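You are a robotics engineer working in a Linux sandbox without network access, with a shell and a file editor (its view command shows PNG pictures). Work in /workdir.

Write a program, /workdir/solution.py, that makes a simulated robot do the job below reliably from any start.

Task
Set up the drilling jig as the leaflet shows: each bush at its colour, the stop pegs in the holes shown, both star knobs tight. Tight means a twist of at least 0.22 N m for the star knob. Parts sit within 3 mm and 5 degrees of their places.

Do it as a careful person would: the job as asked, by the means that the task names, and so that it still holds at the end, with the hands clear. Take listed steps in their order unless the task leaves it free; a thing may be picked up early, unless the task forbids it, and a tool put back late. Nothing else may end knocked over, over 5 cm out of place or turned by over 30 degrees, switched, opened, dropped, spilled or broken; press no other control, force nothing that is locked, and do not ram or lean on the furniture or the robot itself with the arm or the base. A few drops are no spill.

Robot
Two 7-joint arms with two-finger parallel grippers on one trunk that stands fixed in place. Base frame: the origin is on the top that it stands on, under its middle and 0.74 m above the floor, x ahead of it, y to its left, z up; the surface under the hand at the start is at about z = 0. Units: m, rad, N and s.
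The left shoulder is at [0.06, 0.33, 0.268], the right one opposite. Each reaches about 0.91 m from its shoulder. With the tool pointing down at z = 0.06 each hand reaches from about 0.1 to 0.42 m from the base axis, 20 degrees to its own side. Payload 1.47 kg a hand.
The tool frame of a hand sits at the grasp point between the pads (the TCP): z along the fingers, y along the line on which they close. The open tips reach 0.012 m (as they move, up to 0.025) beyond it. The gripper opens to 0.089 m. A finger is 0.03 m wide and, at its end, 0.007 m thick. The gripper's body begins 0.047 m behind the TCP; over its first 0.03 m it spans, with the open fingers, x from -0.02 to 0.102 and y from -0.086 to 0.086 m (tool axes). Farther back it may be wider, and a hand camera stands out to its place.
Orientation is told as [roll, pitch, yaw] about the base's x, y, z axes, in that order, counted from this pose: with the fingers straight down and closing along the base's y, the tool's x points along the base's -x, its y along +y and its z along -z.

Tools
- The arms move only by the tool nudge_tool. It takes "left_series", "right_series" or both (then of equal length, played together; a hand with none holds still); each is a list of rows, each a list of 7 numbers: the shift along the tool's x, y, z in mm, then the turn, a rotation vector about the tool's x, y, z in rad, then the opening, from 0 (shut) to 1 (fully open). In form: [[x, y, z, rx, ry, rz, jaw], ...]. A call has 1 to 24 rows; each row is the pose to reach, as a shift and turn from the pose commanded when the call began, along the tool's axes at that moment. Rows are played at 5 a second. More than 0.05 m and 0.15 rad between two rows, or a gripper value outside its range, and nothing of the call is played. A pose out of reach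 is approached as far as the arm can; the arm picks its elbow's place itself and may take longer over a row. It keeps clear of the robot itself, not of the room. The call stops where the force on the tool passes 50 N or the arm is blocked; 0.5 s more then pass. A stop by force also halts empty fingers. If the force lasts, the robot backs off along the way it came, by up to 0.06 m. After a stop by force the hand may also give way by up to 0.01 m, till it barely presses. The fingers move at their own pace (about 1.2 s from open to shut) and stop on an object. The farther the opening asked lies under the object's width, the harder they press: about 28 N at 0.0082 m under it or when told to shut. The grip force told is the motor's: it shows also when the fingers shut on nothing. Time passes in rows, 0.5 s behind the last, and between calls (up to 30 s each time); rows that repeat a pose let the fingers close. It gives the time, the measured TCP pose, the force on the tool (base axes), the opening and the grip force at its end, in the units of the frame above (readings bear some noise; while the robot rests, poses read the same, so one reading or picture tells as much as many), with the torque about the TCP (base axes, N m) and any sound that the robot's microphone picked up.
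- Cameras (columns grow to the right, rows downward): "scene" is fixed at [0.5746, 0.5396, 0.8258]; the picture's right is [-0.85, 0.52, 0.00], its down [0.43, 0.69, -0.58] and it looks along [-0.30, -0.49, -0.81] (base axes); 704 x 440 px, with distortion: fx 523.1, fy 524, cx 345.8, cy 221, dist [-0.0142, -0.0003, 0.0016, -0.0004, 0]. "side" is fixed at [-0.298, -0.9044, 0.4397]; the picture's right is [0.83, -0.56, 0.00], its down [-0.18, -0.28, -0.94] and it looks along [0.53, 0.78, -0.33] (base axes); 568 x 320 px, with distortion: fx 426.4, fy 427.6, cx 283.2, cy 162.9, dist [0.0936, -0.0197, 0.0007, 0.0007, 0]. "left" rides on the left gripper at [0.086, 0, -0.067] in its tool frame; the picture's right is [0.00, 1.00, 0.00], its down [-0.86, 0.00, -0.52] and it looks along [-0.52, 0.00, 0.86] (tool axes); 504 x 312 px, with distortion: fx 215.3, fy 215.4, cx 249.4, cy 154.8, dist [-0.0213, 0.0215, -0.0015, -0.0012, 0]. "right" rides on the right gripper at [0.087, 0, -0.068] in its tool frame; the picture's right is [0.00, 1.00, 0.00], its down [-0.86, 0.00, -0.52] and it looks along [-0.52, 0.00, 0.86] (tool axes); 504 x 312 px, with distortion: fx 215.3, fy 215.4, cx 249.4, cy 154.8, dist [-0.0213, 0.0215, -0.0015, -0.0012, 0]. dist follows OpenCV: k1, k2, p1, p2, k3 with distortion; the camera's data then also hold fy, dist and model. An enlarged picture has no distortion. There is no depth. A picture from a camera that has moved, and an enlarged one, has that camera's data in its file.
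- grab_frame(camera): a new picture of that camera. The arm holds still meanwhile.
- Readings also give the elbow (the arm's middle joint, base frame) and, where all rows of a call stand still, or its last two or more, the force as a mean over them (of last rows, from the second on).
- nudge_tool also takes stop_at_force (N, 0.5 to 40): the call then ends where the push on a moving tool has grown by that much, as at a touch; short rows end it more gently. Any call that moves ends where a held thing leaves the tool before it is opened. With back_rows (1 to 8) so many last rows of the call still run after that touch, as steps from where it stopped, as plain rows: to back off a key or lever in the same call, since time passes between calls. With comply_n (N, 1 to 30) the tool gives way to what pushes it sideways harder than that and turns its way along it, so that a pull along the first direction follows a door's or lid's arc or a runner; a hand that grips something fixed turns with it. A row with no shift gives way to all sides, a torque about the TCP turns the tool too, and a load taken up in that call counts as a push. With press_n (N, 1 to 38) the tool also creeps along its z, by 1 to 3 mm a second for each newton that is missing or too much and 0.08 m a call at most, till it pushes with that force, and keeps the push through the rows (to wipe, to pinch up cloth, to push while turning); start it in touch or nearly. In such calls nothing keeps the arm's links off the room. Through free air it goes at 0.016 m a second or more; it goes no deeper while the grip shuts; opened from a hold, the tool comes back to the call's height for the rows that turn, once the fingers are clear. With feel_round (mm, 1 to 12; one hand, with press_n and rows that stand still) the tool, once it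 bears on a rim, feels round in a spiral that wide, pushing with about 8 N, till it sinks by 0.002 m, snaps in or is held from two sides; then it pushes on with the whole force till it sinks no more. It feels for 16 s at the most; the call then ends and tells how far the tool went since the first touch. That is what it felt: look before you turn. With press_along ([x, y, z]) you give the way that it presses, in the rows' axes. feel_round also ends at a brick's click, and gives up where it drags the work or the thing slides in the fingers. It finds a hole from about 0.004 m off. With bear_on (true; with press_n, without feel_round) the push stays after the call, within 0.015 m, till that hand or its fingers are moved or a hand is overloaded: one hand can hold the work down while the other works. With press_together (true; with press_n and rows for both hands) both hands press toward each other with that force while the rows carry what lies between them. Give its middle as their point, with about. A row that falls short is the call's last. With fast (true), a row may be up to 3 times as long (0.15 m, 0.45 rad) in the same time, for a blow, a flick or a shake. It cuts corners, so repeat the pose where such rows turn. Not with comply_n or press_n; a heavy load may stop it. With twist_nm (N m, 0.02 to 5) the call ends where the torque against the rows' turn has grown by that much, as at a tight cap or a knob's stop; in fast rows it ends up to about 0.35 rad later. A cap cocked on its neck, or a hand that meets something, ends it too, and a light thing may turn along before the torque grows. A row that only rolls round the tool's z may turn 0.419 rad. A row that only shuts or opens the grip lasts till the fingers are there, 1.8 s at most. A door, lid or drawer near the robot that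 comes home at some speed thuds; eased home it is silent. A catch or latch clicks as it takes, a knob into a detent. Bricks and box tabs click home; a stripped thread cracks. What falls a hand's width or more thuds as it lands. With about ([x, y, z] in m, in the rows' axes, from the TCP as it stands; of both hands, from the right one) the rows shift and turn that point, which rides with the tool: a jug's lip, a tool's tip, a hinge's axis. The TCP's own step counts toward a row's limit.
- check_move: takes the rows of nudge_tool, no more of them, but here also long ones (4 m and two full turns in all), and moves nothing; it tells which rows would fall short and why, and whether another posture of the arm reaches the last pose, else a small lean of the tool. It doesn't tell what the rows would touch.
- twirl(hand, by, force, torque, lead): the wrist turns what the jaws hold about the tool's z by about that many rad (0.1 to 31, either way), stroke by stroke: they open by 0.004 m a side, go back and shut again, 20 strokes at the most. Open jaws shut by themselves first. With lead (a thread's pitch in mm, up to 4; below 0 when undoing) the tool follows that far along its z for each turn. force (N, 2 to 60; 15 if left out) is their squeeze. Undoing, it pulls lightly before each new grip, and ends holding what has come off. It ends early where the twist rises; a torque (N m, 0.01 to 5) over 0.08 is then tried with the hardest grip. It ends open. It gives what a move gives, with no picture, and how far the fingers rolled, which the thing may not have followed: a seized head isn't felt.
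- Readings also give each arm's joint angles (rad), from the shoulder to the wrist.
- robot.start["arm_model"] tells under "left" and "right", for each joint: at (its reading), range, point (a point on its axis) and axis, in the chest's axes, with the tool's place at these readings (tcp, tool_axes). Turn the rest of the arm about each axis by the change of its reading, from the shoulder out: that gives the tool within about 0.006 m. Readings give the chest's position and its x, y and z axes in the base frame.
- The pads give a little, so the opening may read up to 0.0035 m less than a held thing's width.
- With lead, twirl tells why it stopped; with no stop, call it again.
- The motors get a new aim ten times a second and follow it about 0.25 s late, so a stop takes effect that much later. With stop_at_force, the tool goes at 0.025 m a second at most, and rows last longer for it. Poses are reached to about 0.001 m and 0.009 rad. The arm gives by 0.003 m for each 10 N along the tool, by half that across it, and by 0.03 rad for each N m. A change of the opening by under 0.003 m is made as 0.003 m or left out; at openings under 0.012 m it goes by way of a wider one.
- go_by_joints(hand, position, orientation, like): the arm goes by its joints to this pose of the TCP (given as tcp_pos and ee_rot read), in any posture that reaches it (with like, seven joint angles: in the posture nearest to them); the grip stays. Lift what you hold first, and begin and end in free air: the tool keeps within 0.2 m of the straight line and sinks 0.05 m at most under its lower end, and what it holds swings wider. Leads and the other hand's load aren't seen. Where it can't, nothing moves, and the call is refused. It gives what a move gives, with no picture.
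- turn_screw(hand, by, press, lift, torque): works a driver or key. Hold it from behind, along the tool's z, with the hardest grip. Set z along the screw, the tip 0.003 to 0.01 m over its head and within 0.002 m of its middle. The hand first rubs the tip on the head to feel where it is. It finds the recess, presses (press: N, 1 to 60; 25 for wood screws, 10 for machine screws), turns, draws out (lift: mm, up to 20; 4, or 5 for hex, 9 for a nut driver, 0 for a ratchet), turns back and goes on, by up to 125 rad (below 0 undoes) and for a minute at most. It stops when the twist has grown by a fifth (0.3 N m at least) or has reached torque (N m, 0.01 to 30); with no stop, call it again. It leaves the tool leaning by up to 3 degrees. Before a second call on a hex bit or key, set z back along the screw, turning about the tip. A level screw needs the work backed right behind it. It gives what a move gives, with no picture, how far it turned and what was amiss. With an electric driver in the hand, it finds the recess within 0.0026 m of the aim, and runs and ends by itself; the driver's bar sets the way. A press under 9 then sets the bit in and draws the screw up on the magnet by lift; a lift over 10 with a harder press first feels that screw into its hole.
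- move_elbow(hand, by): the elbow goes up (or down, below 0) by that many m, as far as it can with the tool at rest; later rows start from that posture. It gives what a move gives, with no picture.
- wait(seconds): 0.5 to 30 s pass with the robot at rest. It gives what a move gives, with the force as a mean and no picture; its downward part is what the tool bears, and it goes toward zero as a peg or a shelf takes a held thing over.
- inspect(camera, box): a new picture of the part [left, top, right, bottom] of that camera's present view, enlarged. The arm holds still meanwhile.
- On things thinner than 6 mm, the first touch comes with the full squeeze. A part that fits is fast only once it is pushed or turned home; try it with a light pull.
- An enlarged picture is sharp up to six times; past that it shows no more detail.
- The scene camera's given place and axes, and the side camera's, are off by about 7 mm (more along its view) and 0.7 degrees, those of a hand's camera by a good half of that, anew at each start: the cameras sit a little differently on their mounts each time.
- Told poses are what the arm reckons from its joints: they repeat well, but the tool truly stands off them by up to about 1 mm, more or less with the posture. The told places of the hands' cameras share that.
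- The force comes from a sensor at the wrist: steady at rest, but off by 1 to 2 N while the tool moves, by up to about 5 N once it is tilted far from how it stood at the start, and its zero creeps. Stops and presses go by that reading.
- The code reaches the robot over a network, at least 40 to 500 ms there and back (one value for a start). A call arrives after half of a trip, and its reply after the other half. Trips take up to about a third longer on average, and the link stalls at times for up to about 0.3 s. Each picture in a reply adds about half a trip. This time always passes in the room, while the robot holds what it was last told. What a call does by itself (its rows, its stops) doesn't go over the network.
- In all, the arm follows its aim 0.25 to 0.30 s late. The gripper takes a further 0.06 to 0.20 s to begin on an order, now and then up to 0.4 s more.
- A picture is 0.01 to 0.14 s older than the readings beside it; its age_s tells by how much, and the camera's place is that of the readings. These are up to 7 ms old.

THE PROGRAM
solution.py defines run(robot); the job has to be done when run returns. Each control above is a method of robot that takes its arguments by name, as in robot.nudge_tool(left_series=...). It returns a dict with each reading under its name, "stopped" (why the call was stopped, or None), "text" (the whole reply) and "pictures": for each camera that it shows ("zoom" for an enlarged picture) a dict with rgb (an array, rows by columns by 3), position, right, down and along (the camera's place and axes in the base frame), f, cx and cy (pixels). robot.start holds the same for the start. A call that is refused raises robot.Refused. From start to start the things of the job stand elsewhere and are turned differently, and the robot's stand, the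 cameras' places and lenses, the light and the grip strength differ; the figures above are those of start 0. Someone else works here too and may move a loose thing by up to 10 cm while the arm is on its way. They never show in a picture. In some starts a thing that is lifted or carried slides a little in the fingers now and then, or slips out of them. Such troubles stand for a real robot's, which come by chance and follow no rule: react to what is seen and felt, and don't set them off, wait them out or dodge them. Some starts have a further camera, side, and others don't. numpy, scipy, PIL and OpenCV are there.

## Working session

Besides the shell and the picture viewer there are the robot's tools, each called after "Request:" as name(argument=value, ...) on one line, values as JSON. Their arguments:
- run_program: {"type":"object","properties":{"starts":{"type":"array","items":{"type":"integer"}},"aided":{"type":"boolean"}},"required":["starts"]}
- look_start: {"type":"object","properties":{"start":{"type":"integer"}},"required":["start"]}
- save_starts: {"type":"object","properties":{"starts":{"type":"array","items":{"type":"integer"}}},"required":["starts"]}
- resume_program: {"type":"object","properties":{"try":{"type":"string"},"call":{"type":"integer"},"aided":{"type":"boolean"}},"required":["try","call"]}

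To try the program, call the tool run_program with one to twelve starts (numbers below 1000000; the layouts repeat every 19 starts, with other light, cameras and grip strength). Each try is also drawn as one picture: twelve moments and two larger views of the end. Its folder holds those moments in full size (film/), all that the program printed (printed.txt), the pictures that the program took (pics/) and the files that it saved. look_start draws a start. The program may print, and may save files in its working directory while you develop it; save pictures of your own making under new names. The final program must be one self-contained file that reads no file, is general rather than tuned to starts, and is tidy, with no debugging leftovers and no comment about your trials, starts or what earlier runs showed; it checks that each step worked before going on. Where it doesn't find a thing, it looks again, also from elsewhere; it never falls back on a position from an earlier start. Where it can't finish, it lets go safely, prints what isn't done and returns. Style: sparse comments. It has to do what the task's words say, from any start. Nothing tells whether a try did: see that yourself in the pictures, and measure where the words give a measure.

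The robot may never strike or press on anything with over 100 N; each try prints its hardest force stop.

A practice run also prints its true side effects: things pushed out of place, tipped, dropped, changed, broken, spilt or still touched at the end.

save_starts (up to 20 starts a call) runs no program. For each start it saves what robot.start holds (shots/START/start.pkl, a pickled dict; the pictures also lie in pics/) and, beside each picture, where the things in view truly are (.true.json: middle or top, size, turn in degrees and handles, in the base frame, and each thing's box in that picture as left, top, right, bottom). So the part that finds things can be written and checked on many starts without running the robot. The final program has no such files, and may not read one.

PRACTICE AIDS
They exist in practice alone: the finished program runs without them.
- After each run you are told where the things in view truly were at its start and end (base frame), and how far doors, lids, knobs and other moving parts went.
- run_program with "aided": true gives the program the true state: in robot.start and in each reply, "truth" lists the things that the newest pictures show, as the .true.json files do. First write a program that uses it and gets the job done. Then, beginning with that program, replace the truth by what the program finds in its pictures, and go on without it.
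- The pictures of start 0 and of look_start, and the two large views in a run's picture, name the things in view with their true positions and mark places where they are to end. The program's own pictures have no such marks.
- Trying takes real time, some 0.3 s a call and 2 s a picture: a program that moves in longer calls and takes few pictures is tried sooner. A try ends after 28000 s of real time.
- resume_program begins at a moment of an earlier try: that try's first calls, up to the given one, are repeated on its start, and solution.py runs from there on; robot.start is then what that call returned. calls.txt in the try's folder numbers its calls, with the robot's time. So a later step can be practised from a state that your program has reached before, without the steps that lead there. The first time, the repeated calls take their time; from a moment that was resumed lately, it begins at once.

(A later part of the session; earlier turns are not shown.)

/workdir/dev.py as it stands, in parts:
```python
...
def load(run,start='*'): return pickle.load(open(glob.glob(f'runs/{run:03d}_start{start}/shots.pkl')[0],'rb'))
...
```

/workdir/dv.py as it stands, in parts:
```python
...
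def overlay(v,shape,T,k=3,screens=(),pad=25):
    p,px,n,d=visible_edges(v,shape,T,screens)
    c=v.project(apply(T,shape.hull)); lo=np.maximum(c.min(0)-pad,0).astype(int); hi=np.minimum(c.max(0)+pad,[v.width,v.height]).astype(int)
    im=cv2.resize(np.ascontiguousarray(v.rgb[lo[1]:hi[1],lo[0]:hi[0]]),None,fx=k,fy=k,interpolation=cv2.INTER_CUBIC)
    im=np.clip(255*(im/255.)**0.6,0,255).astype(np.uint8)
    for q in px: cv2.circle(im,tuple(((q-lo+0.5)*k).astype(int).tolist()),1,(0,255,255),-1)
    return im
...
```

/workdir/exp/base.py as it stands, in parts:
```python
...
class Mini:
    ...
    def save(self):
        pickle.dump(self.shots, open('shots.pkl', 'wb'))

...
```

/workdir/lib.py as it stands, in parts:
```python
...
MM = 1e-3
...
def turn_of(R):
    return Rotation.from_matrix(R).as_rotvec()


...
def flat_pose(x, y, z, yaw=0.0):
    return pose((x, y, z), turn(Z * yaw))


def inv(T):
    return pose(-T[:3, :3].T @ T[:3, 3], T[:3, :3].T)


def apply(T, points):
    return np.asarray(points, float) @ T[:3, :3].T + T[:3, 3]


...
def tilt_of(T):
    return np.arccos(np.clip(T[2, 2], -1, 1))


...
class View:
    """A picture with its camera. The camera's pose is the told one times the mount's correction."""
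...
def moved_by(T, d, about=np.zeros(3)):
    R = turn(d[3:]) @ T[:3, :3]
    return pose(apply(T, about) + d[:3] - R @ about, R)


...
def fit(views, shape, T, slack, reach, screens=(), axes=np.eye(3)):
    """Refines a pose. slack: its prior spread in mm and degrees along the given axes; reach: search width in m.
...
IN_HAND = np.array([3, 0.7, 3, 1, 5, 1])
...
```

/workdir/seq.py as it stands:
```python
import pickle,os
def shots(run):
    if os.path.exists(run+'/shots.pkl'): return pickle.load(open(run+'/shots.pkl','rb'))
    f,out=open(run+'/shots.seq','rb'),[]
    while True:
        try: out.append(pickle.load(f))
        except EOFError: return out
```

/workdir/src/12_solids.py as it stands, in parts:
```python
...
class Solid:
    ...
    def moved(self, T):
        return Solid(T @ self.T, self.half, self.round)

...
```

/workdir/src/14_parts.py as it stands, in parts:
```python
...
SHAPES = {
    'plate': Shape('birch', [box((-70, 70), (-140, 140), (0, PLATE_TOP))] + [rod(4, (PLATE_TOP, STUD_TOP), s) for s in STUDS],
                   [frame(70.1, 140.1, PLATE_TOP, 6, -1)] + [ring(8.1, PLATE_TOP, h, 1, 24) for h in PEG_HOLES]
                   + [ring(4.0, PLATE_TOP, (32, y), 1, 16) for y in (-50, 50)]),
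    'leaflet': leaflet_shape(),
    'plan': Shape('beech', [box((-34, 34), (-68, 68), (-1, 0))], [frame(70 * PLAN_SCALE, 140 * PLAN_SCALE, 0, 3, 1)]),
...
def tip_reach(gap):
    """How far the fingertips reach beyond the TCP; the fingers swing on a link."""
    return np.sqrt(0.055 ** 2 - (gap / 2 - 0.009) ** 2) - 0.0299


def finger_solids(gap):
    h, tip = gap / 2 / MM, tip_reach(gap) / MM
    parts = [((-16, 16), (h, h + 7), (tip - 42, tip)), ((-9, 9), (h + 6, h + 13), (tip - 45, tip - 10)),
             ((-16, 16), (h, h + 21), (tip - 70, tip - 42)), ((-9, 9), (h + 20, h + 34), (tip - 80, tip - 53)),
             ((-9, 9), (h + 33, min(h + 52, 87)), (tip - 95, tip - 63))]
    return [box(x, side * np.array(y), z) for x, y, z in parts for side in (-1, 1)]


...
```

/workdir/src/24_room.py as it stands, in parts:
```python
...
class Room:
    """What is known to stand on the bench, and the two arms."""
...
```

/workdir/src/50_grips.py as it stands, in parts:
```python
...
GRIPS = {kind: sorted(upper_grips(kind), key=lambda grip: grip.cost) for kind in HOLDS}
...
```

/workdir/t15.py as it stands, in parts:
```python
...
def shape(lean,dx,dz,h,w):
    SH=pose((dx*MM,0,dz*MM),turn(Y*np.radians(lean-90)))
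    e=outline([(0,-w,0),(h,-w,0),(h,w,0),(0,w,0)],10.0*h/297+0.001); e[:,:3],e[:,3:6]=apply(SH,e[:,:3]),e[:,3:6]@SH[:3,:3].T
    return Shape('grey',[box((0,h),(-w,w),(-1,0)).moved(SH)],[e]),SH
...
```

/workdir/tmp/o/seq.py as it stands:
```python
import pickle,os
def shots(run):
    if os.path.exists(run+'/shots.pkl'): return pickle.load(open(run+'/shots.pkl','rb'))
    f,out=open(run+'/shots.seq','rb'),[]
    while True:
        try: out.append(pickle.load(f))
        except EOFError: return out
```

View /workdir/runs/036_start305/film.png

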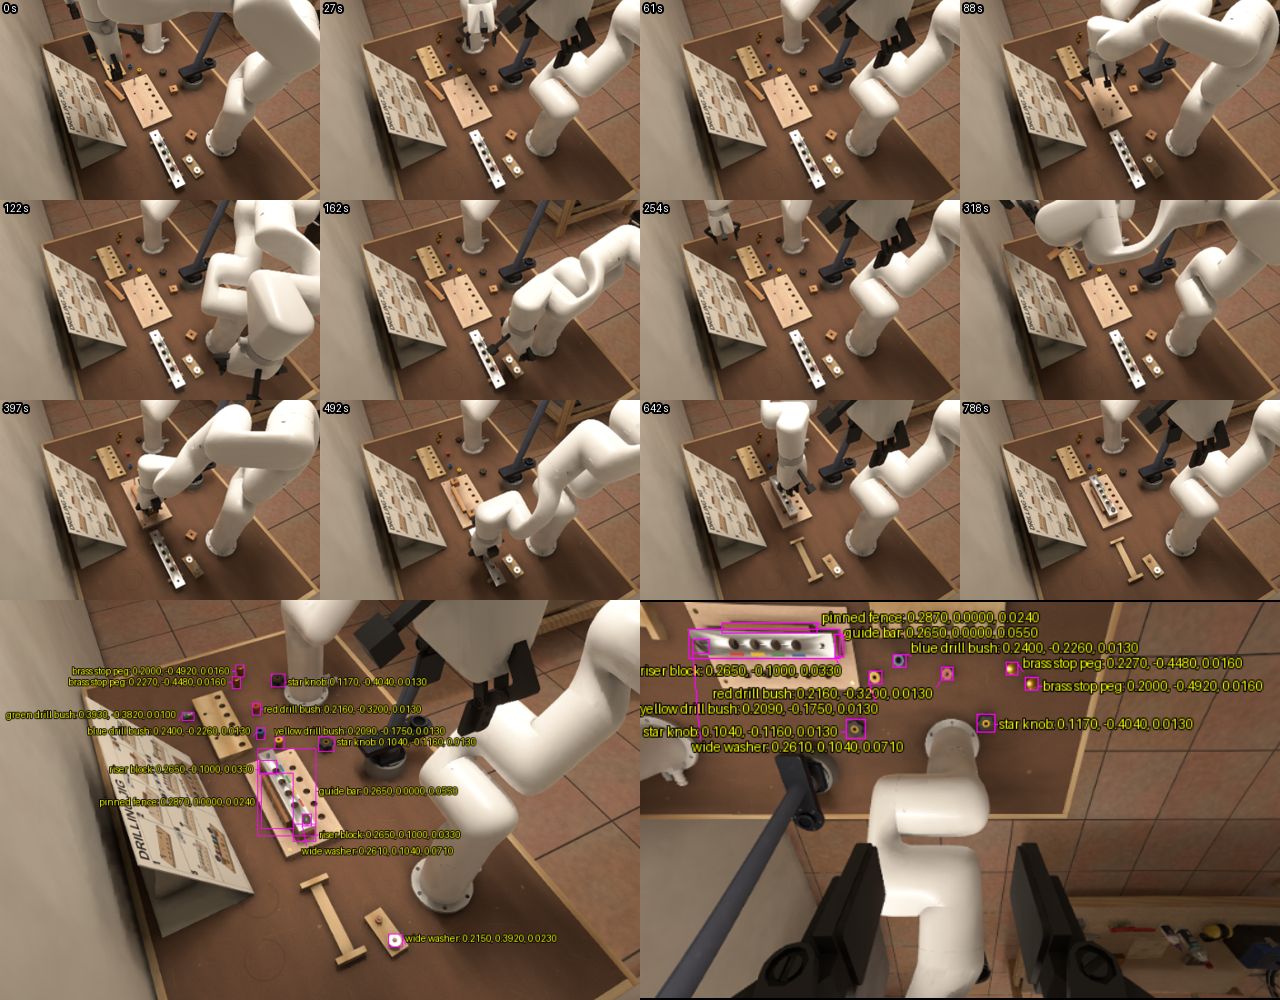

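```bash
cd /workdir && python3 - <<'EOF'
import cv2, numpy as np, glob, json
fs = sorted(glob.glob('runs/036_start305/pics/*.png'))[-11:]
ims=[]
for f in fs:
    im=cv2.imread(f); cv2.putText(im,f.split('/')[-1],(5,20),0,0.6,(0,255,255),2); ims.append(cv2.resize(im,(504,312)))
    d=json.load(open(f[:-3]+'json')); print(f.split('/')[-1], {k:(np.round(v,3).tolist() if not isinstance(v,str) else v) for k,v in d.items() if k in('position','along','f')})
while len(ims)%3: ims.append(np.zeros_like(ims[0]))
cv2.imwrite('tmp/a.png', np.vstack([np.hstack(ims[i:i+3]) for i in range(0,len(ims),3)]))
EOF
```

```text
295_left.png {'position': [0.264, -0.087, 0.26], 'along': [0.001, 0.522, -0.853], 'f': 215.3}
301_zoom.png {'position': [0.31, 0.368, 0.183], 'along': [-0.499, -0.138, -0.855], 'f': 789.6}
304_zoom.png {'position': [0.312, 0.369, 0.113], 'along': [-0.499, -0.138, -0.856], 'f': 1284.4}
311_zoom.png {'position': [0.239, 0.192, 0.208], 'along': [0.138, -0.498, -0.856], 'f': 940.6}
321_zoom.png {'position': [0.239, 0.191, 0.209], 'along': [0.138, -0.498, -0.856], 'f': 940.6}
332_zoom.png {'position': [0.239, 0.192, 0.209], 'along': [0.138, -0.498, -0.856], 'f': 940.6}
342_zoom.png {'position': [0.375, 0.351, 0.154], 'along': [0.138, -0.499, -0.856], 'f': 940.6}
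352_zoom.png {'position': [0.24, 0.192, 0.208], 'along': [0.138, -0.499, -0.856], 'f': 940.6}
362_zoom.png {'position': [0.24, 0.191, 0.209], 'along': [0.138, -0.499, -0.856], 'f': 940.6}
374_zoom.png {'position': [0.552, -0.483, 0.154], 'along': [-0.504, 0.126, -0.855], 'f': 938.3}
388_zoom.png {'position': [0.183, 0.183, 0.186], 'along': [0.474, -0.47, -0.744], 'f': 1190.0}
```

View /workdir/tmp/a.png

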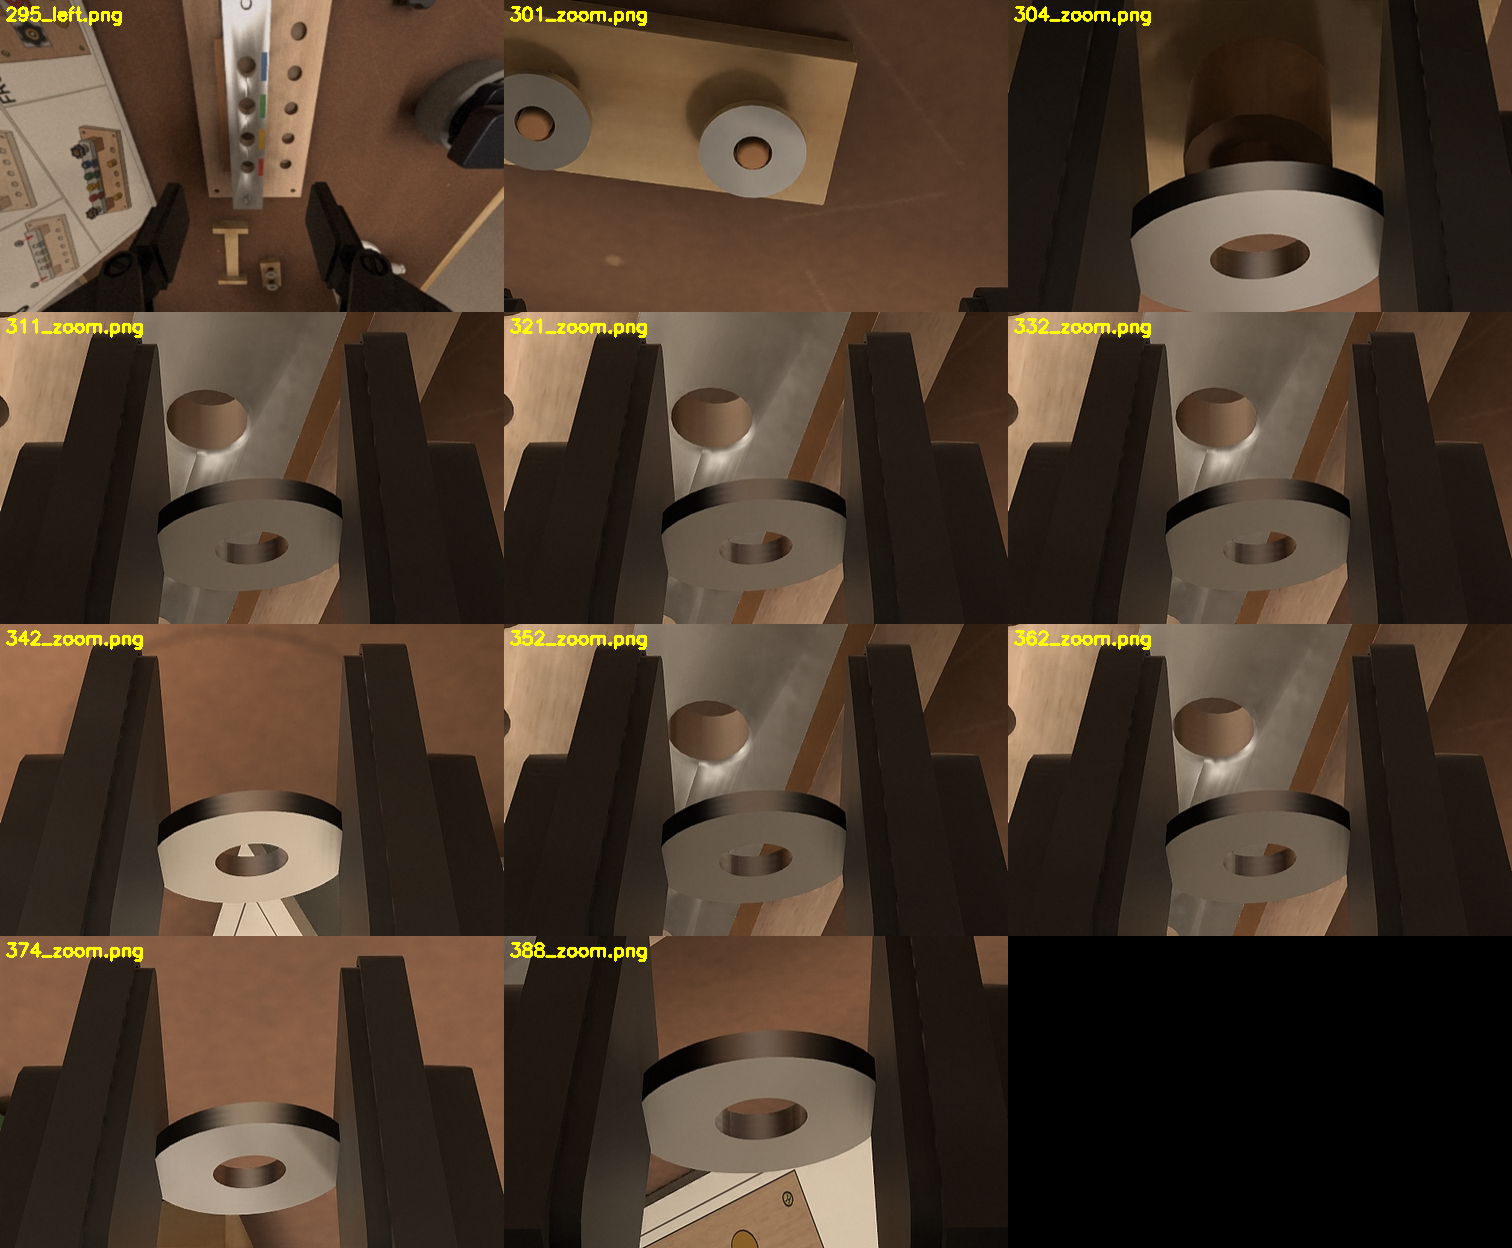

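```bash
cd /workdir && ./mk exp/trace.py >/dev/null && cat dv.py | head -60; ls runs/036_start305/pics | head -8; cat runs/036_start305/pics/304_zoom.json; sed -n 255,277p runs/036_start305/calls.txt
```

```text
from lib import *
import lib,sys
from seq import shots
from sheet import sheet
np.set_printoptions(precision=2,suppress=True,legacy='1.25',linewidth=200)
lib.log=lambda *a:None
_C={}
def view_of(run,i):
    if run not in _C: _C.clear(); _C[run]=shots('runs/'+run)
    s=_C[run][i]; v=View(s['data'],s['mount'],s['hue']); v.tool=s['T'][s['hand']]; v.screens=[x.moved(v.tool) for x in finger_solids(s['gap'][s['hand']])]; v.truth=s['truth']; v.hand=s['hand']; v.tag=s['tag']; return v
def overlay(v,shape,T,k=3,screens=(),pad=25):
    p,px,n,d=visible_edges(v,shape,T,screens)
    c=v.project(apply(T,shape.hull)); lo=np.maximum(c.min(0)-pad,0).astype(int); hi=np.minimum(c.max(0)+pad,[v.width,v.height]).astype(int)
    im=cv2.resize(np.ascontiguousarray(v.rgb[lo[1]:hi[1],lo[0]:hi[0]]),None,fx=k,fy=k,interpolation=cv2.INTER_CUBIC)
    im=np.clip(255*(im/255.)**0.6,0,255).astype(np.uint8)
    for q in px: cv2.circle(im,tuple(((q-lo+0.5)*k).astype(int).tolist()),1,(0,255,255),-1)
    return im
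import re,types,pickle
TNAMES = {'pinned fence': ('fence', 18.5), 'riser block': ('riser', 15), 'guide bar': ('bar', 7), 'wide washer': ('washer', 1.25), 'star knob': ('knob', 12.5), 'brass stop peg': ('peg', 16), 'bush holder': ('holder', 11), **{c + ' drill bush': (c, 13.25) for c in BORES}}
def nums(s): return [float(x) for x in re.findall(r'-?\d+\.?\d*(?:e-?\d+)?',s)]
def room_of(run,kinds=('holder','bar')):
    L=open(f'runs/{run}/log.txt').read().split('\n')
    room=Room(types.SimpleNamespace(start=pickle.load(open('shots/8/start.pkl','rb')))); E=Eyes(room)
    n=nums([l for l in L if l.startswith('calibrated')][-1]); room.plate=Thing('plate',flat_pose(n[7]*MM,n[8]*MM,0,np.radians(n[10]))); room.things.append(room.plate)
    for a in room.arms: a.plate=room.plate.T
    n=nums([l for l in L if l.startswith('leaflet')][-1]); room.leaflet=flat_pose(*n[:3],np.radians(n[3]+90))@pose((-.0965,0,0))
    for l in L:
        if l.startswith('STOCK'): break
        if l.startswith('FOUND') and (kinds is None or l.split()[1] in kinds):
            k=l.split()[1]; n=nums(l)
            if n[4]<5: E.note(Thing(k,flat_pose(n[1]*MM,n[2]*MM,n[3]*MM-SHAPES[k].middle[2],np.radians(n[5])),n[0]))
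    return room,E
000_left.json
000_left.png
000_right.json
000_right.png
000_scene.json
000_scene.png
000_side.json
000_side.png
{"position": [0.3117, 0.3686, 0.1126], "right": [0.2622, -0.9651, 0.0028], "down": [-0.8259, -0.2229, 0.5178], "along": [-0.4991, -0.1381, -0.8555], "f": 1284.4, "cx": 295.9, "cy": -222.3, "age_s": 0.026}255 520.3 s nudge_tool
256 520.8 s grab_frame
257 529.2 s go_by_joints
258 531.4 s go_by_joints
259 534.6 s go_by_joints
260 535.0 s check_move
261 537.0 s nudge_tool
262 537.4 s inspect
263 541.7 s nudge_tool
264 543.7 s nudge_tool
265 544.2 s inspect
266 544.9 s check_move
267 546.9 s nudge_tool
268 548.2 s nudge_tool
269 551.5 s go_by_joints
270 552.0 s check_move
271 552.5 s inspect
272 554.5 s wait
273 555.9 s nudge_tool
274 557.6 s wait
275 558.9 s nudge_tool
276 559.3 s check_move
277 563.4 s nudge_tool
```

```bash
cd /workdir && cat > t1.py <<'EOF'
from dv import *
import json
from PIL import Image
st=pickle.load(open('shots/1/start.pkl','rb'))
room=Room(types.SimpleNamespace(start=st)); arm=room.arms[0]
def load(n):
    d=json.load(open(f'runs/036_start305/pics/{n}_zoom.json')); d['rgb']=np.array(Image.open(f'runs/036_start305/pics/{n}_zoom.png').convert('RGB'))
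    v=View(d); v.tool=v.told@inv(arm.camera); v.screens=[s.moved(v.tool) for s in finger_solids(0.0235)]; return v
was=inv(GRIPS['washer'][0].T); sh=SHAPES['washer']
print('nominal', apply(was,sh.middle)*1e3, 'tip', tip_reach(0.024))
v=load(301); 
for T0 in (flat_pose(0.22,0.344,0.022),):
    T,s=fit([v],sh,T0,(4,4,1,3,3,0),0.006); print('on stand',T[:3,3]*1e3,s, 'tool', v.tool[:3,3]*1e3)
ims=[]
for n in (304,311,342,374):
    v=load(n); print(n,'tool',v.tool[:3,3]*1e3, np.degrees(tilt_of(v.tool)))
    res=[]
    for x,z,a in itertools.product((-12,-6,0,6,12),(-12,-6,0,6),np.linspace(-0.6,0.6,5)):
        s=moved_by(was,np.r_[x*MM,0,z*MM,0,a,0],sh.middle)
        T,sc=fit([v],sh,v.tool@s,1.5*IN_HAND,4.5*MM,axes=v.tool[:3,:3]); res.append((sc,T))
    res.sort(key=lambda r:-r[0])
    for sc,T in res[:3]:
        T,sc=fit([v],sh,T,np.array([3,1.5,3,5,5,0]),2*MM,axes=v.tool[:3,:3])
        g=inv(v.tool)@T; print('   ',round(sc,2),apply(g,sh.middle)*1e3,np.degrees(turn_of(g[:3,:3]@was[:3,:3].T)), apply(T,sh.middle)*1e3)
    ims.append(overlay(v,sh,T,2))
h=max(i.shape[0] for i in ims); Image.fromarray(np.hstack([np.pad(i,((0,h-i.shape[0]),(0,0),(0,0))) for i in ims])).save('tmp/a.png')
EOF
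python3 t1.py
```

```text
nominal [ 0.    0.   21.77] tip 0.025018120870983925
on stand [218.09 347.43  22.5 ] 0.5680078181463182 tool [226.57 345.39 115.47]
304 tool [227.8  345.43  45.05] 179.77535052709402
    0.31 [-6.58 -0.08 15.41] [-1.23 41.21 -0.45] [221.44 343.73  29.65]
    0.24 [-1.06 -0.07 13.89] [-0.98 42.42 -0.19] [226.76 345.16  31.16]
    0.28 [-0.52  0.07 10.05] [-1.36 42.08 -0.63] [227.32 345.19  35.  ]
311 tool [262.44 108.01 140.89] 179.6865685496539
    0.33 [ 5.45 -0.01  8.  ] [-0.4  42.09  0.04] [261.06 113.29 132.89]
    0.31 [ 0.75 -0.04  8.93] [-0.08 42.19 -0.08] [262.25 108.74 131.96]
    0.32 [-13.55  -2.02  15.46] [-2.52 18.46 -0.17] [264.08  94.42 125.42]
342 tool [397.76 266.99  86.93] 179.66420155397032
    0.36 [-12.73  -0.02  20.87] [ 0.47 41.07  0.06] [401.16 254.71  66.07]
    0.33 [-6.51 -0.06 15.36] [-1.92 41.71 -0.67] [399.47 260.7   71.57]
    0.29 [-0.73  0.1  10.21] [-1.21 42.03 -0.33] [398.1  266.32  76.73]
374 tool [ 467.02 -461.83   86.71] 179.52015536279188
    0.4 [-12.97   0.01  21.08] [ 0.37 41.03  0.01] [ 454.38 -458.7    65.66]
    0.33 [-6.46 -0.02 15.26] [-2.27 40.99 -0.77] [ 460.71 -460.28   71.47]
    0.28 [-0.27  0.02  9.83] [-0.63 42.19 -0.31] [ 466.72 -461.85   76.88]
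```

View /workdir/tmp/a.png

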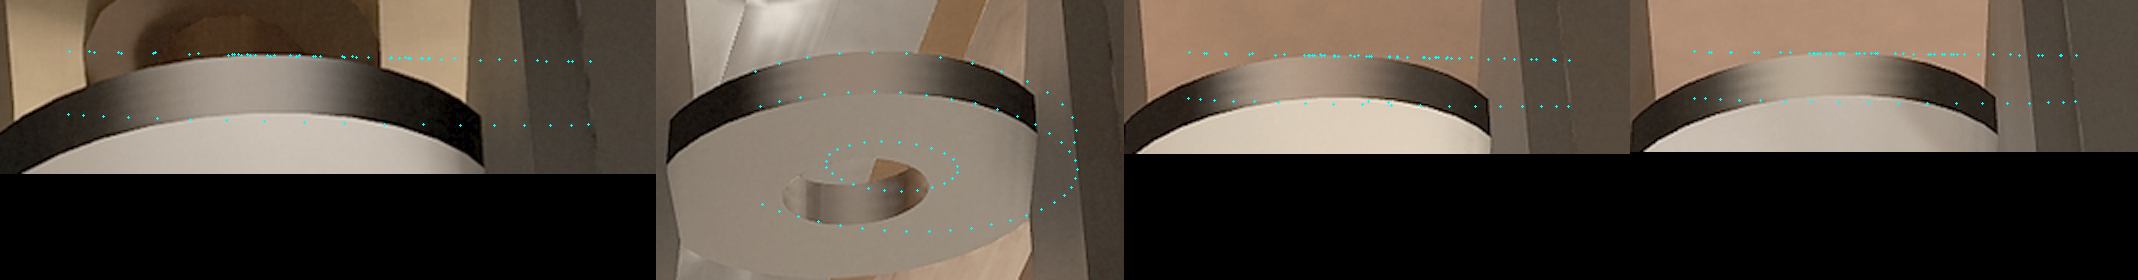

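```bash
cd /workdir && cat > t1.py <<'EOF'
from dv import *
import json
from PIL import Image
st=pickle.load(open('shots/1/start.pkl','rb'))
room=Room(types.SimpleNamespace(start=st)); arm=room.arms[0]
def load(n,run='036_start305'):
    d=json.load(open(f'runs/{run}/pics/{n}_zoom.json')); d['rgb']=np.array(Image.open(f'runs/{run}/pics/{n}_zoom.png').convert('RGB'))
    v=View(d); v.tool=v.told@inv(arm.camera); v.screens=[]; return v
was=inv(GRIPS['washer'][0].T); sh=SHAPES['washer']
ims=[]
for n in (304,311,342,374):
    v=load(n); print(n,'tool',v.tool[:3,3]*1e3, np.degrees(tilt_of(v.tool)))
    res=[]
    for x,y,z,a in itertools.product((-6,0,6),(-3,3),(-15,-10,-5,0),np.linspace(-0.3,0.4,4)):
        s=moved_by(was,np.r_[x*MM,y*MM,z*MM,0,a,0],sh.middle)
        T,sc=fit([v],sh,v.tool@s,np.array([4,3,4,5,8,0]),4.5*MM,axes=v.tool[:3,:3])
        T,sc=fit([v],sh,T,np.array([4,3,4,5,8,0]),2*MM,axes=v.tool[:3,:3]); res.append((sc,T))
    res.sort(key=lambda r:-r[0])
    for sc,T in res[:3][::-1]:
        g=inv(v.tool)@T; print('   ',round(sc,2),apply(g,sh.middle)*1e3,np.degrees(turn_of(g[:3,:3]@was[:3,:3].T)), apply(T,sh.middle)*1e3)
    ims.append(overlay(v,sh,T,1.5))
h=max(i.shape[0] for i in ims); Image.fromarray(np.hstack([np.pad(i,((0,h-i.shape[0]),(0,0),(0,0))) for i in ims])).save('tmp/a.png')
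EOF
python3 t1.py; grep -h '^hold washer' runs/028*/log.txt runs/031*/log.txt | head -40
```

```text
304 tool [227.8  345.43  45.05] 179.77535052709402
    0.4 [-13.24  -4.66  15.56] [ 5.16 20.76  1.02] [213.8  346.4   29.48]
    0.72 [-5.74 -4.11  7.23] [ 5.06 13.75  0.42] [221.19 347.87  37.81]
    0.73 [-5.74 -4.11  7.24] [ 4.99 13.77 -0.16] [221.18 347.87  37.8 ]
311 tool [262.44 108.01 140.89] 179.6865685496539
    0.3 [-7.18 -2.7   6.19] [-0.78 -9.82  0.09] [261.72 100.39 134.68]
    0.42 [-12.14  -4.49  14.55] [ 4.93 20.79  1.  ] [261.32  95.15 126.31]
    0.64 [-5.78 -4.15  7.25] [ 5.09 13.7   0.43] [259.96 101.36 133.62]
342 tool [397.76 266.99  86.93] 179.66420155397032
    0.46 [-12.55  -4.55  14.89] [ 4.68 20.63  0.98] [396.7  253.71  72.02]
    0.73 [-5.78 -4.14  7.25] [ 4.97 13.71 -0.16] [395.3  260.34  79.66]
    0.76 [-5.79 -4.14  7.25] [ 5.03 13.68  0.42] [395.31 260.33  79.66]
374 tool [ 467.02 -461.83   86.71] 179.52015536279188
    0.38 [-7.19 -5.28 15.75] [ 5.81 41.22  1.34] [ 461.34 -455.01   70.93]
    0.76 [-5.88 -4.14  7.31] [ 4.92 13.65 -0.16] [ 462.35 -456.39   79.37]
    0.77 [-5.92 -4.14  7.35] [ 5.   13.61  0.42] [ 462.31 -456.37   79.34]
hold washer 0.77 0.81 [-0.625  0.42  -0.009] [-0.099 -0.187  0.467]
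hold washer 0.74 0.82 [-0.161  0.581 -0.009] [ 0.032 -0.418  0.01 ]
hold washer 0.58 0.86 [-0.939  0.184 -0.01 ] [-0.058 -1.306  0.072]
hold washer 0.83 0.85 [-0.647 -0.405 -0.013] [-0.077 -0.471 -0.05 ]
hold washer 0.81 0.88 [-0.507 -0.084 -0.014] [-0.02  -0.527  0.003]
hold washer 0.78 0.82 [-0.398  0.643 -0.012] [-0.08  -0.262  0.054]
hold washer 0.81 0.91 [-0.348  0.087 -0.013] [ 0.158 -0.555  0.024]
hold washer 0.83 0.92 [-0.483 -0.026 -0.013] [-0.042 -0.595 -0.007]
hold washer 0.78 0.83 [-0.471  0.224 -0.01 ] [-0.103 -0.139  0.018]
hold washer 0.8 0.84 [-0.608  0.364 -0.011] [-0.128 -0.351 -0.031]
hold washer 0.92 0.96 [-0.494  0.062 -0.014] [-0.147 -0.455  0.002]
hold washer 0.67 0.77 [-0.793  0.761 -0.007] [ 0.014 -0.161 -0.237]
hold washer 0.81 0.85 [-0.447  0.754 -0.008] [-0.104 -0.145 -0.073]
hold washer 0.62 0.84 [-0.707  0.221 -0.008] [ 0.098 -0.401  0.022]
hold washer 0.64 0.79 [-0.399  0.458 -0.009] [ 0.044 -0.444  0.007]
hold washer 0.81 0.84 [-0.62   0.735 -0.012] [ 0.042 -0.587 -0.106]
hold washer 0.79 0.85 [-0.421  0.285 -0.013] [-0.034 -0.709 -0.026]
hold washer 0.79 0.86 [-0.48   0.089 -0.014] [ 0.036 -0.573  0.029]
hold washer 0.81 0.86 [-0.531  0.183 -0.017] [-0.043 -0.547  0.063]
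hold washer 0.86 0.9 [-0.54  -0.491 -0.015] [ 0.047 -0.526 -0.043]
hold washer 0.83 0.95 [-0.295 -0.241 -0.012] [-0.104 -1.124 -0.09 ]
hold washer 0.76 0.88 [-0.328  0.158 -0.008] [ 0.14  -0.483 -0.089]
hold washer 0.72 0.83 [-0.357 -0.028 -0.01 ] [-0.041 -0.854  0.096]
hold washer 0.82 0.88 [-0.298 -0.237 -0.013] [-0.156 -0.63   0.032]
hold washer 0.8 0.85 [-0.102 -0.406 -0.014] [-0.046 -0.67   0.026]
hold washer 0.81 0.85 [-0.641 -0.011 -0.012] [-0.083 -0.305  0.17 ]
hold washer 0.82 0.87 [-0.345  0.108 -0.014] [ 0.008 -0.439  0.06 ]
hold washer 0.81 0.89 [-0.362  0.55  -0.015] [-0.068 -0.526 -0.032]
hold washer 0.77 0.88 [-0.349 -0.439 -0.011] [-0.03  -0.688 -0.013]
hold washer 0.8 0.86 [-0.568  0.734 -0.012] [-0.128 -0.414  0.047]
hold washer 0.76 0.84 [-0.194  0.491 -0.007] [-0.153 -0.128  0.057]
hold washer 0.85 0.87 [-0.291  0.104 -0.012] [-0.205 -0.325  0.044]
hold washer 0.84 0.85 [-0.51   0.021 -0.007] [-0.119 -0.069  0.091]
```

View /workdir/tmp/a.png

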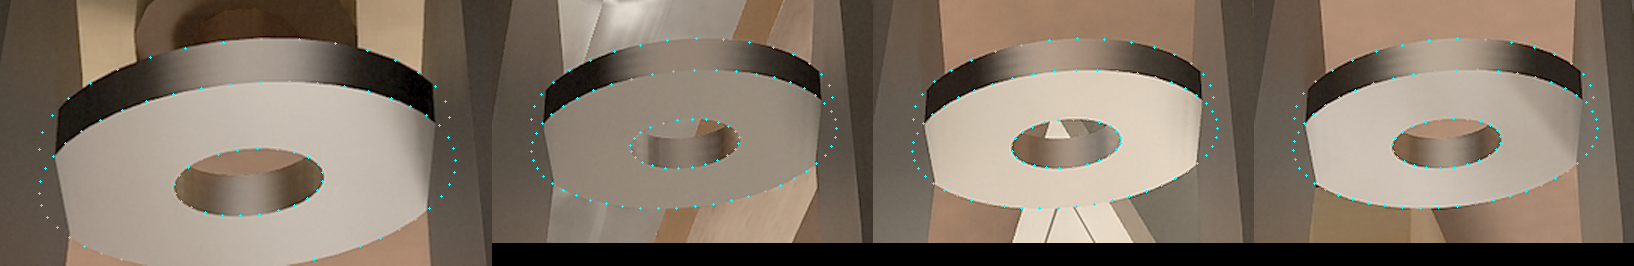

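```bash
cd /workdir && python3 - <<'EOF'
import glob,collections,numpy as np
for tag in ('held','hold'):
    d=collections.defaultdict(list)
    for f in glob.glob('runs/02[4-8]_*/log.txt')+glob.glob('runs/03[12]_*/log.txt'):
        for l in open(f):
            if l.startswith(tag+' '):
                w=l.split(); d[w[1]].append((float(w[2 if tag=='held' else 3]),f.split('/')[1]))
    for k,v in d.items():
        v.sort(); s=np.array([a for a,_ in v]); print(tag,k,len(v),np.percentile(s,[5,25,50]).round(2),v[:4])
EOF
cat edit.py; cat exp/drop.py
```

```text
held fence 61 [0.77 0.83 0.86] [(0.72, '025_start205'), (0.73, '026_start213'), (0.74, '025_start205'), (0.77, '025_start192')]
held riser 151 [0.62 0.66 0.68] [(0.53, '028_start259'), (0.58, '025_start191'), (0.59, '032_start290'), (0.61, '025_start207')]
held bar 86 [0.74 0.77 0.8 ] [(0.69, '032_start228'), (0.72, '028_start265'), (0.73, '027_start228'), (0.73, '027_start240')]
held washer 71 [0.81 0.87 0.89] [(0.33, '025_start195'), (0.8, '028_start259'), (0.8, '028_start265'), (0.81, '024_start179')]
held knob 110 [0.71 0.81 0.84] [(0.65, '026_start210'), (0.66, '025_start195'), (0.67, '025_start196'), (0.68, '026_start199')]
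held red 38 [0.72 0.76 0.79] [(0.7, '025_start192'), (0.71, '024_start180'), (0.72, '025_start205'), (0.73, '025_start195')]
held yellow 40 [0.66 0.71 0.76] [(0.65, '031_start277'), (0.66, '026_start191'), (0.66, '028_start252'), (0.67, '025_start192')]
held green 47 [0.6  0.63 0.66] [(0.59, '028_start255'), (0.6, '024_start171'), (0.6, '026_start201'), (0.61, '024_start180')]
held blue 41 [0.58 0.64 0.67] [(0.48, '024_start189'), (0.49, '024_start179'), (0.58, '028_start265'), (0.61, '025_start192')]
held peg 81 [0.76 0.81 0.84] [(0.75, '026_start218'), (0.75, '026_start223'), (0.75, '028_start252'), (0.76, '026_start199')]
hold fence 64 [0.79 0.87 0.88] [(0.72, '024_start188'), (0.77, '026_start207'), (0.78, '025_start207'), (0.79, '028_start265')]
hold riser 148 [0.53 0.59 0.64] [(0.48, '027_start240'), (0.51, '027_start240'), (0.51, '032_start283'), (0.51, '032_start283')]
hold bar 100 [0.75 0.83 0.86] [(0.7, '027_start228'), (0.7, '027_start240'), (0.73, '026_start223'), (0.74, '026_start191')]
hold washer 95 [0.79 0.84 0.87] [(0.68, '026_start201'), (0.72, '026_start201'), (0.77, '024_start171'), (0.77, '028_start256')]
hold knob 119 [0.63 0.76 0.8 ] [(0.5, '025_start196'), (0.58, '025_start195'), (0.59, '026_start223'), (0.6, '024_start172')]
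hold red 38 [0.65 0.68 0.7 ] [(0.65, '024_start171'), (0.65, '026_start223'), (0.65, '031_start280'), (0.66, '024_start179')]
hold yellow 37 [0.56 0.74 0.76] [(0.32, '025_start199'), (0.54, '024_start180'), (0.57, '028_start249'), (0.66, '026_start191')]
hold green 45 [0.63 0.68 0.73] [(0.42, '026_start213'), (0.61, '031_start280'), (0.63, '024_start172'), (0.64, '024_start188')]
hold blue 45 [0.39 0.69 0.75] [(0.33, '024_start189'), (0.34, '024_start179'), (0.34, '028_start265'), (0.6, '024_start180')]
hold peg 91 [0.66 0.77 0.81] [(0.63, '028_start265'), (0.64, '031_start273'), (0.65, '026_start223'), (0.66, '024_start189')]
def sub(f,*pairs):
    s=open(f).read()
    for a,b in zip(pairs[::2],pairs[1::2]):
        assert s.count(a)==1,(f,a,s.count(a))
        s=s.replace(a,b)
    open(f,'w').write(s)
_bring = Fitter.bring; DROPPED = set(); RNG = []
FATE = {}
_lift = Hands.lift
def lift(self, arm):
    thing = arm.held
    if FATE.get('now') == 'low':
        FATE['now'] = None; h = RNG[0].uniform(0.008, 0.06)
        arm.follow([shifted(arm.aim, Z * h)], step=0.01)
        poses = [shifted(arm.aim, Z * d) for d in (0.01, 0.02, 0.03, 0.04)]
        rows = arm.rows(poses); k = arm.side + '_series'
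        for r in rows[k]: r[6] = min(1.0, (arm.width + 0.008) / FULL_GAP)
        arm.aimed_at(poses[-1], arm.call('nudge_tool', **rows)); arm.set_gap(arm.width - 0.011)
        log('DROPPED low', thing.kind, round(h * 1e3))
        raise Trouble('dropped for practice')
    _lift(self, arm)
Hands.lift = lift
def bring(self, arm, base, seat):
    room, thing = self.room, arm.held
    rng = RNG[0]
    if FATE.get('now') == 'high':
        FATE['now'] = None
        if True:
            way = ((base.T @ seat)[:3, 3] - arm.T[:3, 3]) * [1, 1, 0]
            for _ in range(5):
                T = shifted(arm.aim, way * rng.uniform(0, 1) - unit(way) * 0.05); T[2, 3] = rng.uniform(0.14, 0.18)
                if room.travel(arm, T) and room.line_is_clear(T, shifted(T, unit(way) * 0.1), room.hand_points(arm), room.solids()):
                    poses = [shifted(arm.aim, unit(way) * d) for d in (0.03, 0.07, 0.1)]
                    rows = arm.rows(poses); k = arm.side + '_series'
                    for r in rows[k]: r[6] = min(1.0, (arm.width + 0.02) / FULL_GAP)
                    arm.aimed_at(poses[-1], arm.call('nudge_tool', **rows)); arm.opening = 0.0; arm.set_gap(0.0)
                    log('DROPPED', thing.kind, 'from', T[:3, 3] * 1e3, unit(way))
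                    raise Trouble('dropped for practice')
    return _bring(self, arm, base, seat)
Fitter.bring = bring
def screw_down(self, arm, goal):
    arm.held.tight = True; arm.width = 0.04
    self.let_go(arm, pose(goal[:3, 3] + Z * 0.008, turn(Z * yaw_of(arm.T @ arm.grasp))))
Fitter.screw_down = screw_down
_settle = Fitter.settle
Fitter.settle = lambda self, arm, thing, base, goal: True if thing.kind == 'knob' and thing.tight else _settle(self, arm, thing, base, goal)
_do = Job.do; ATTEMPTS = 12
def do(self, kind, base_kind, place):
    if not RNG: RNG.append(np.random.default_rng(int(self.room.arms[0].lens['rgb'].sum())))
    p = {'washer': 0.75, 'bar': 1.0, 'fence': 0.5, 'riser': 0.3, 'knob': 0.45, 'peg': 0.35}.get(kind, 0.25)
    FATE['now'] = None if RNG[0].random() > p else 'low' if RNG[0].random() < 0.5 else 'high'
    try:
        _do(self, kind, base_kind, place); log('RESULT ok', kind)
    except Trouble as t:
        log('RESULT FAILED', kind, t)
        if kind in ('riser', 'bar'): raise
        self.clear_hands()
        if 'not found' in str(t): COUNTS[kind] -= 1
        elif self.at_hand in self.room.things: self.at_hand.fitted = True
Job.do = do
_note = Eyes.note
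def note(self, thing):
    _note(self, thing)
    tr = [(np.round(np.array(t['centre']) * 1e3).tolist(), t['tilt']) for t in SHOTS[-1]['truth'] or [] if TNAMES.get(t['name'], (0,))[0] == thing.kind]
    log('      truth', tr)
Eyes.note = note
```

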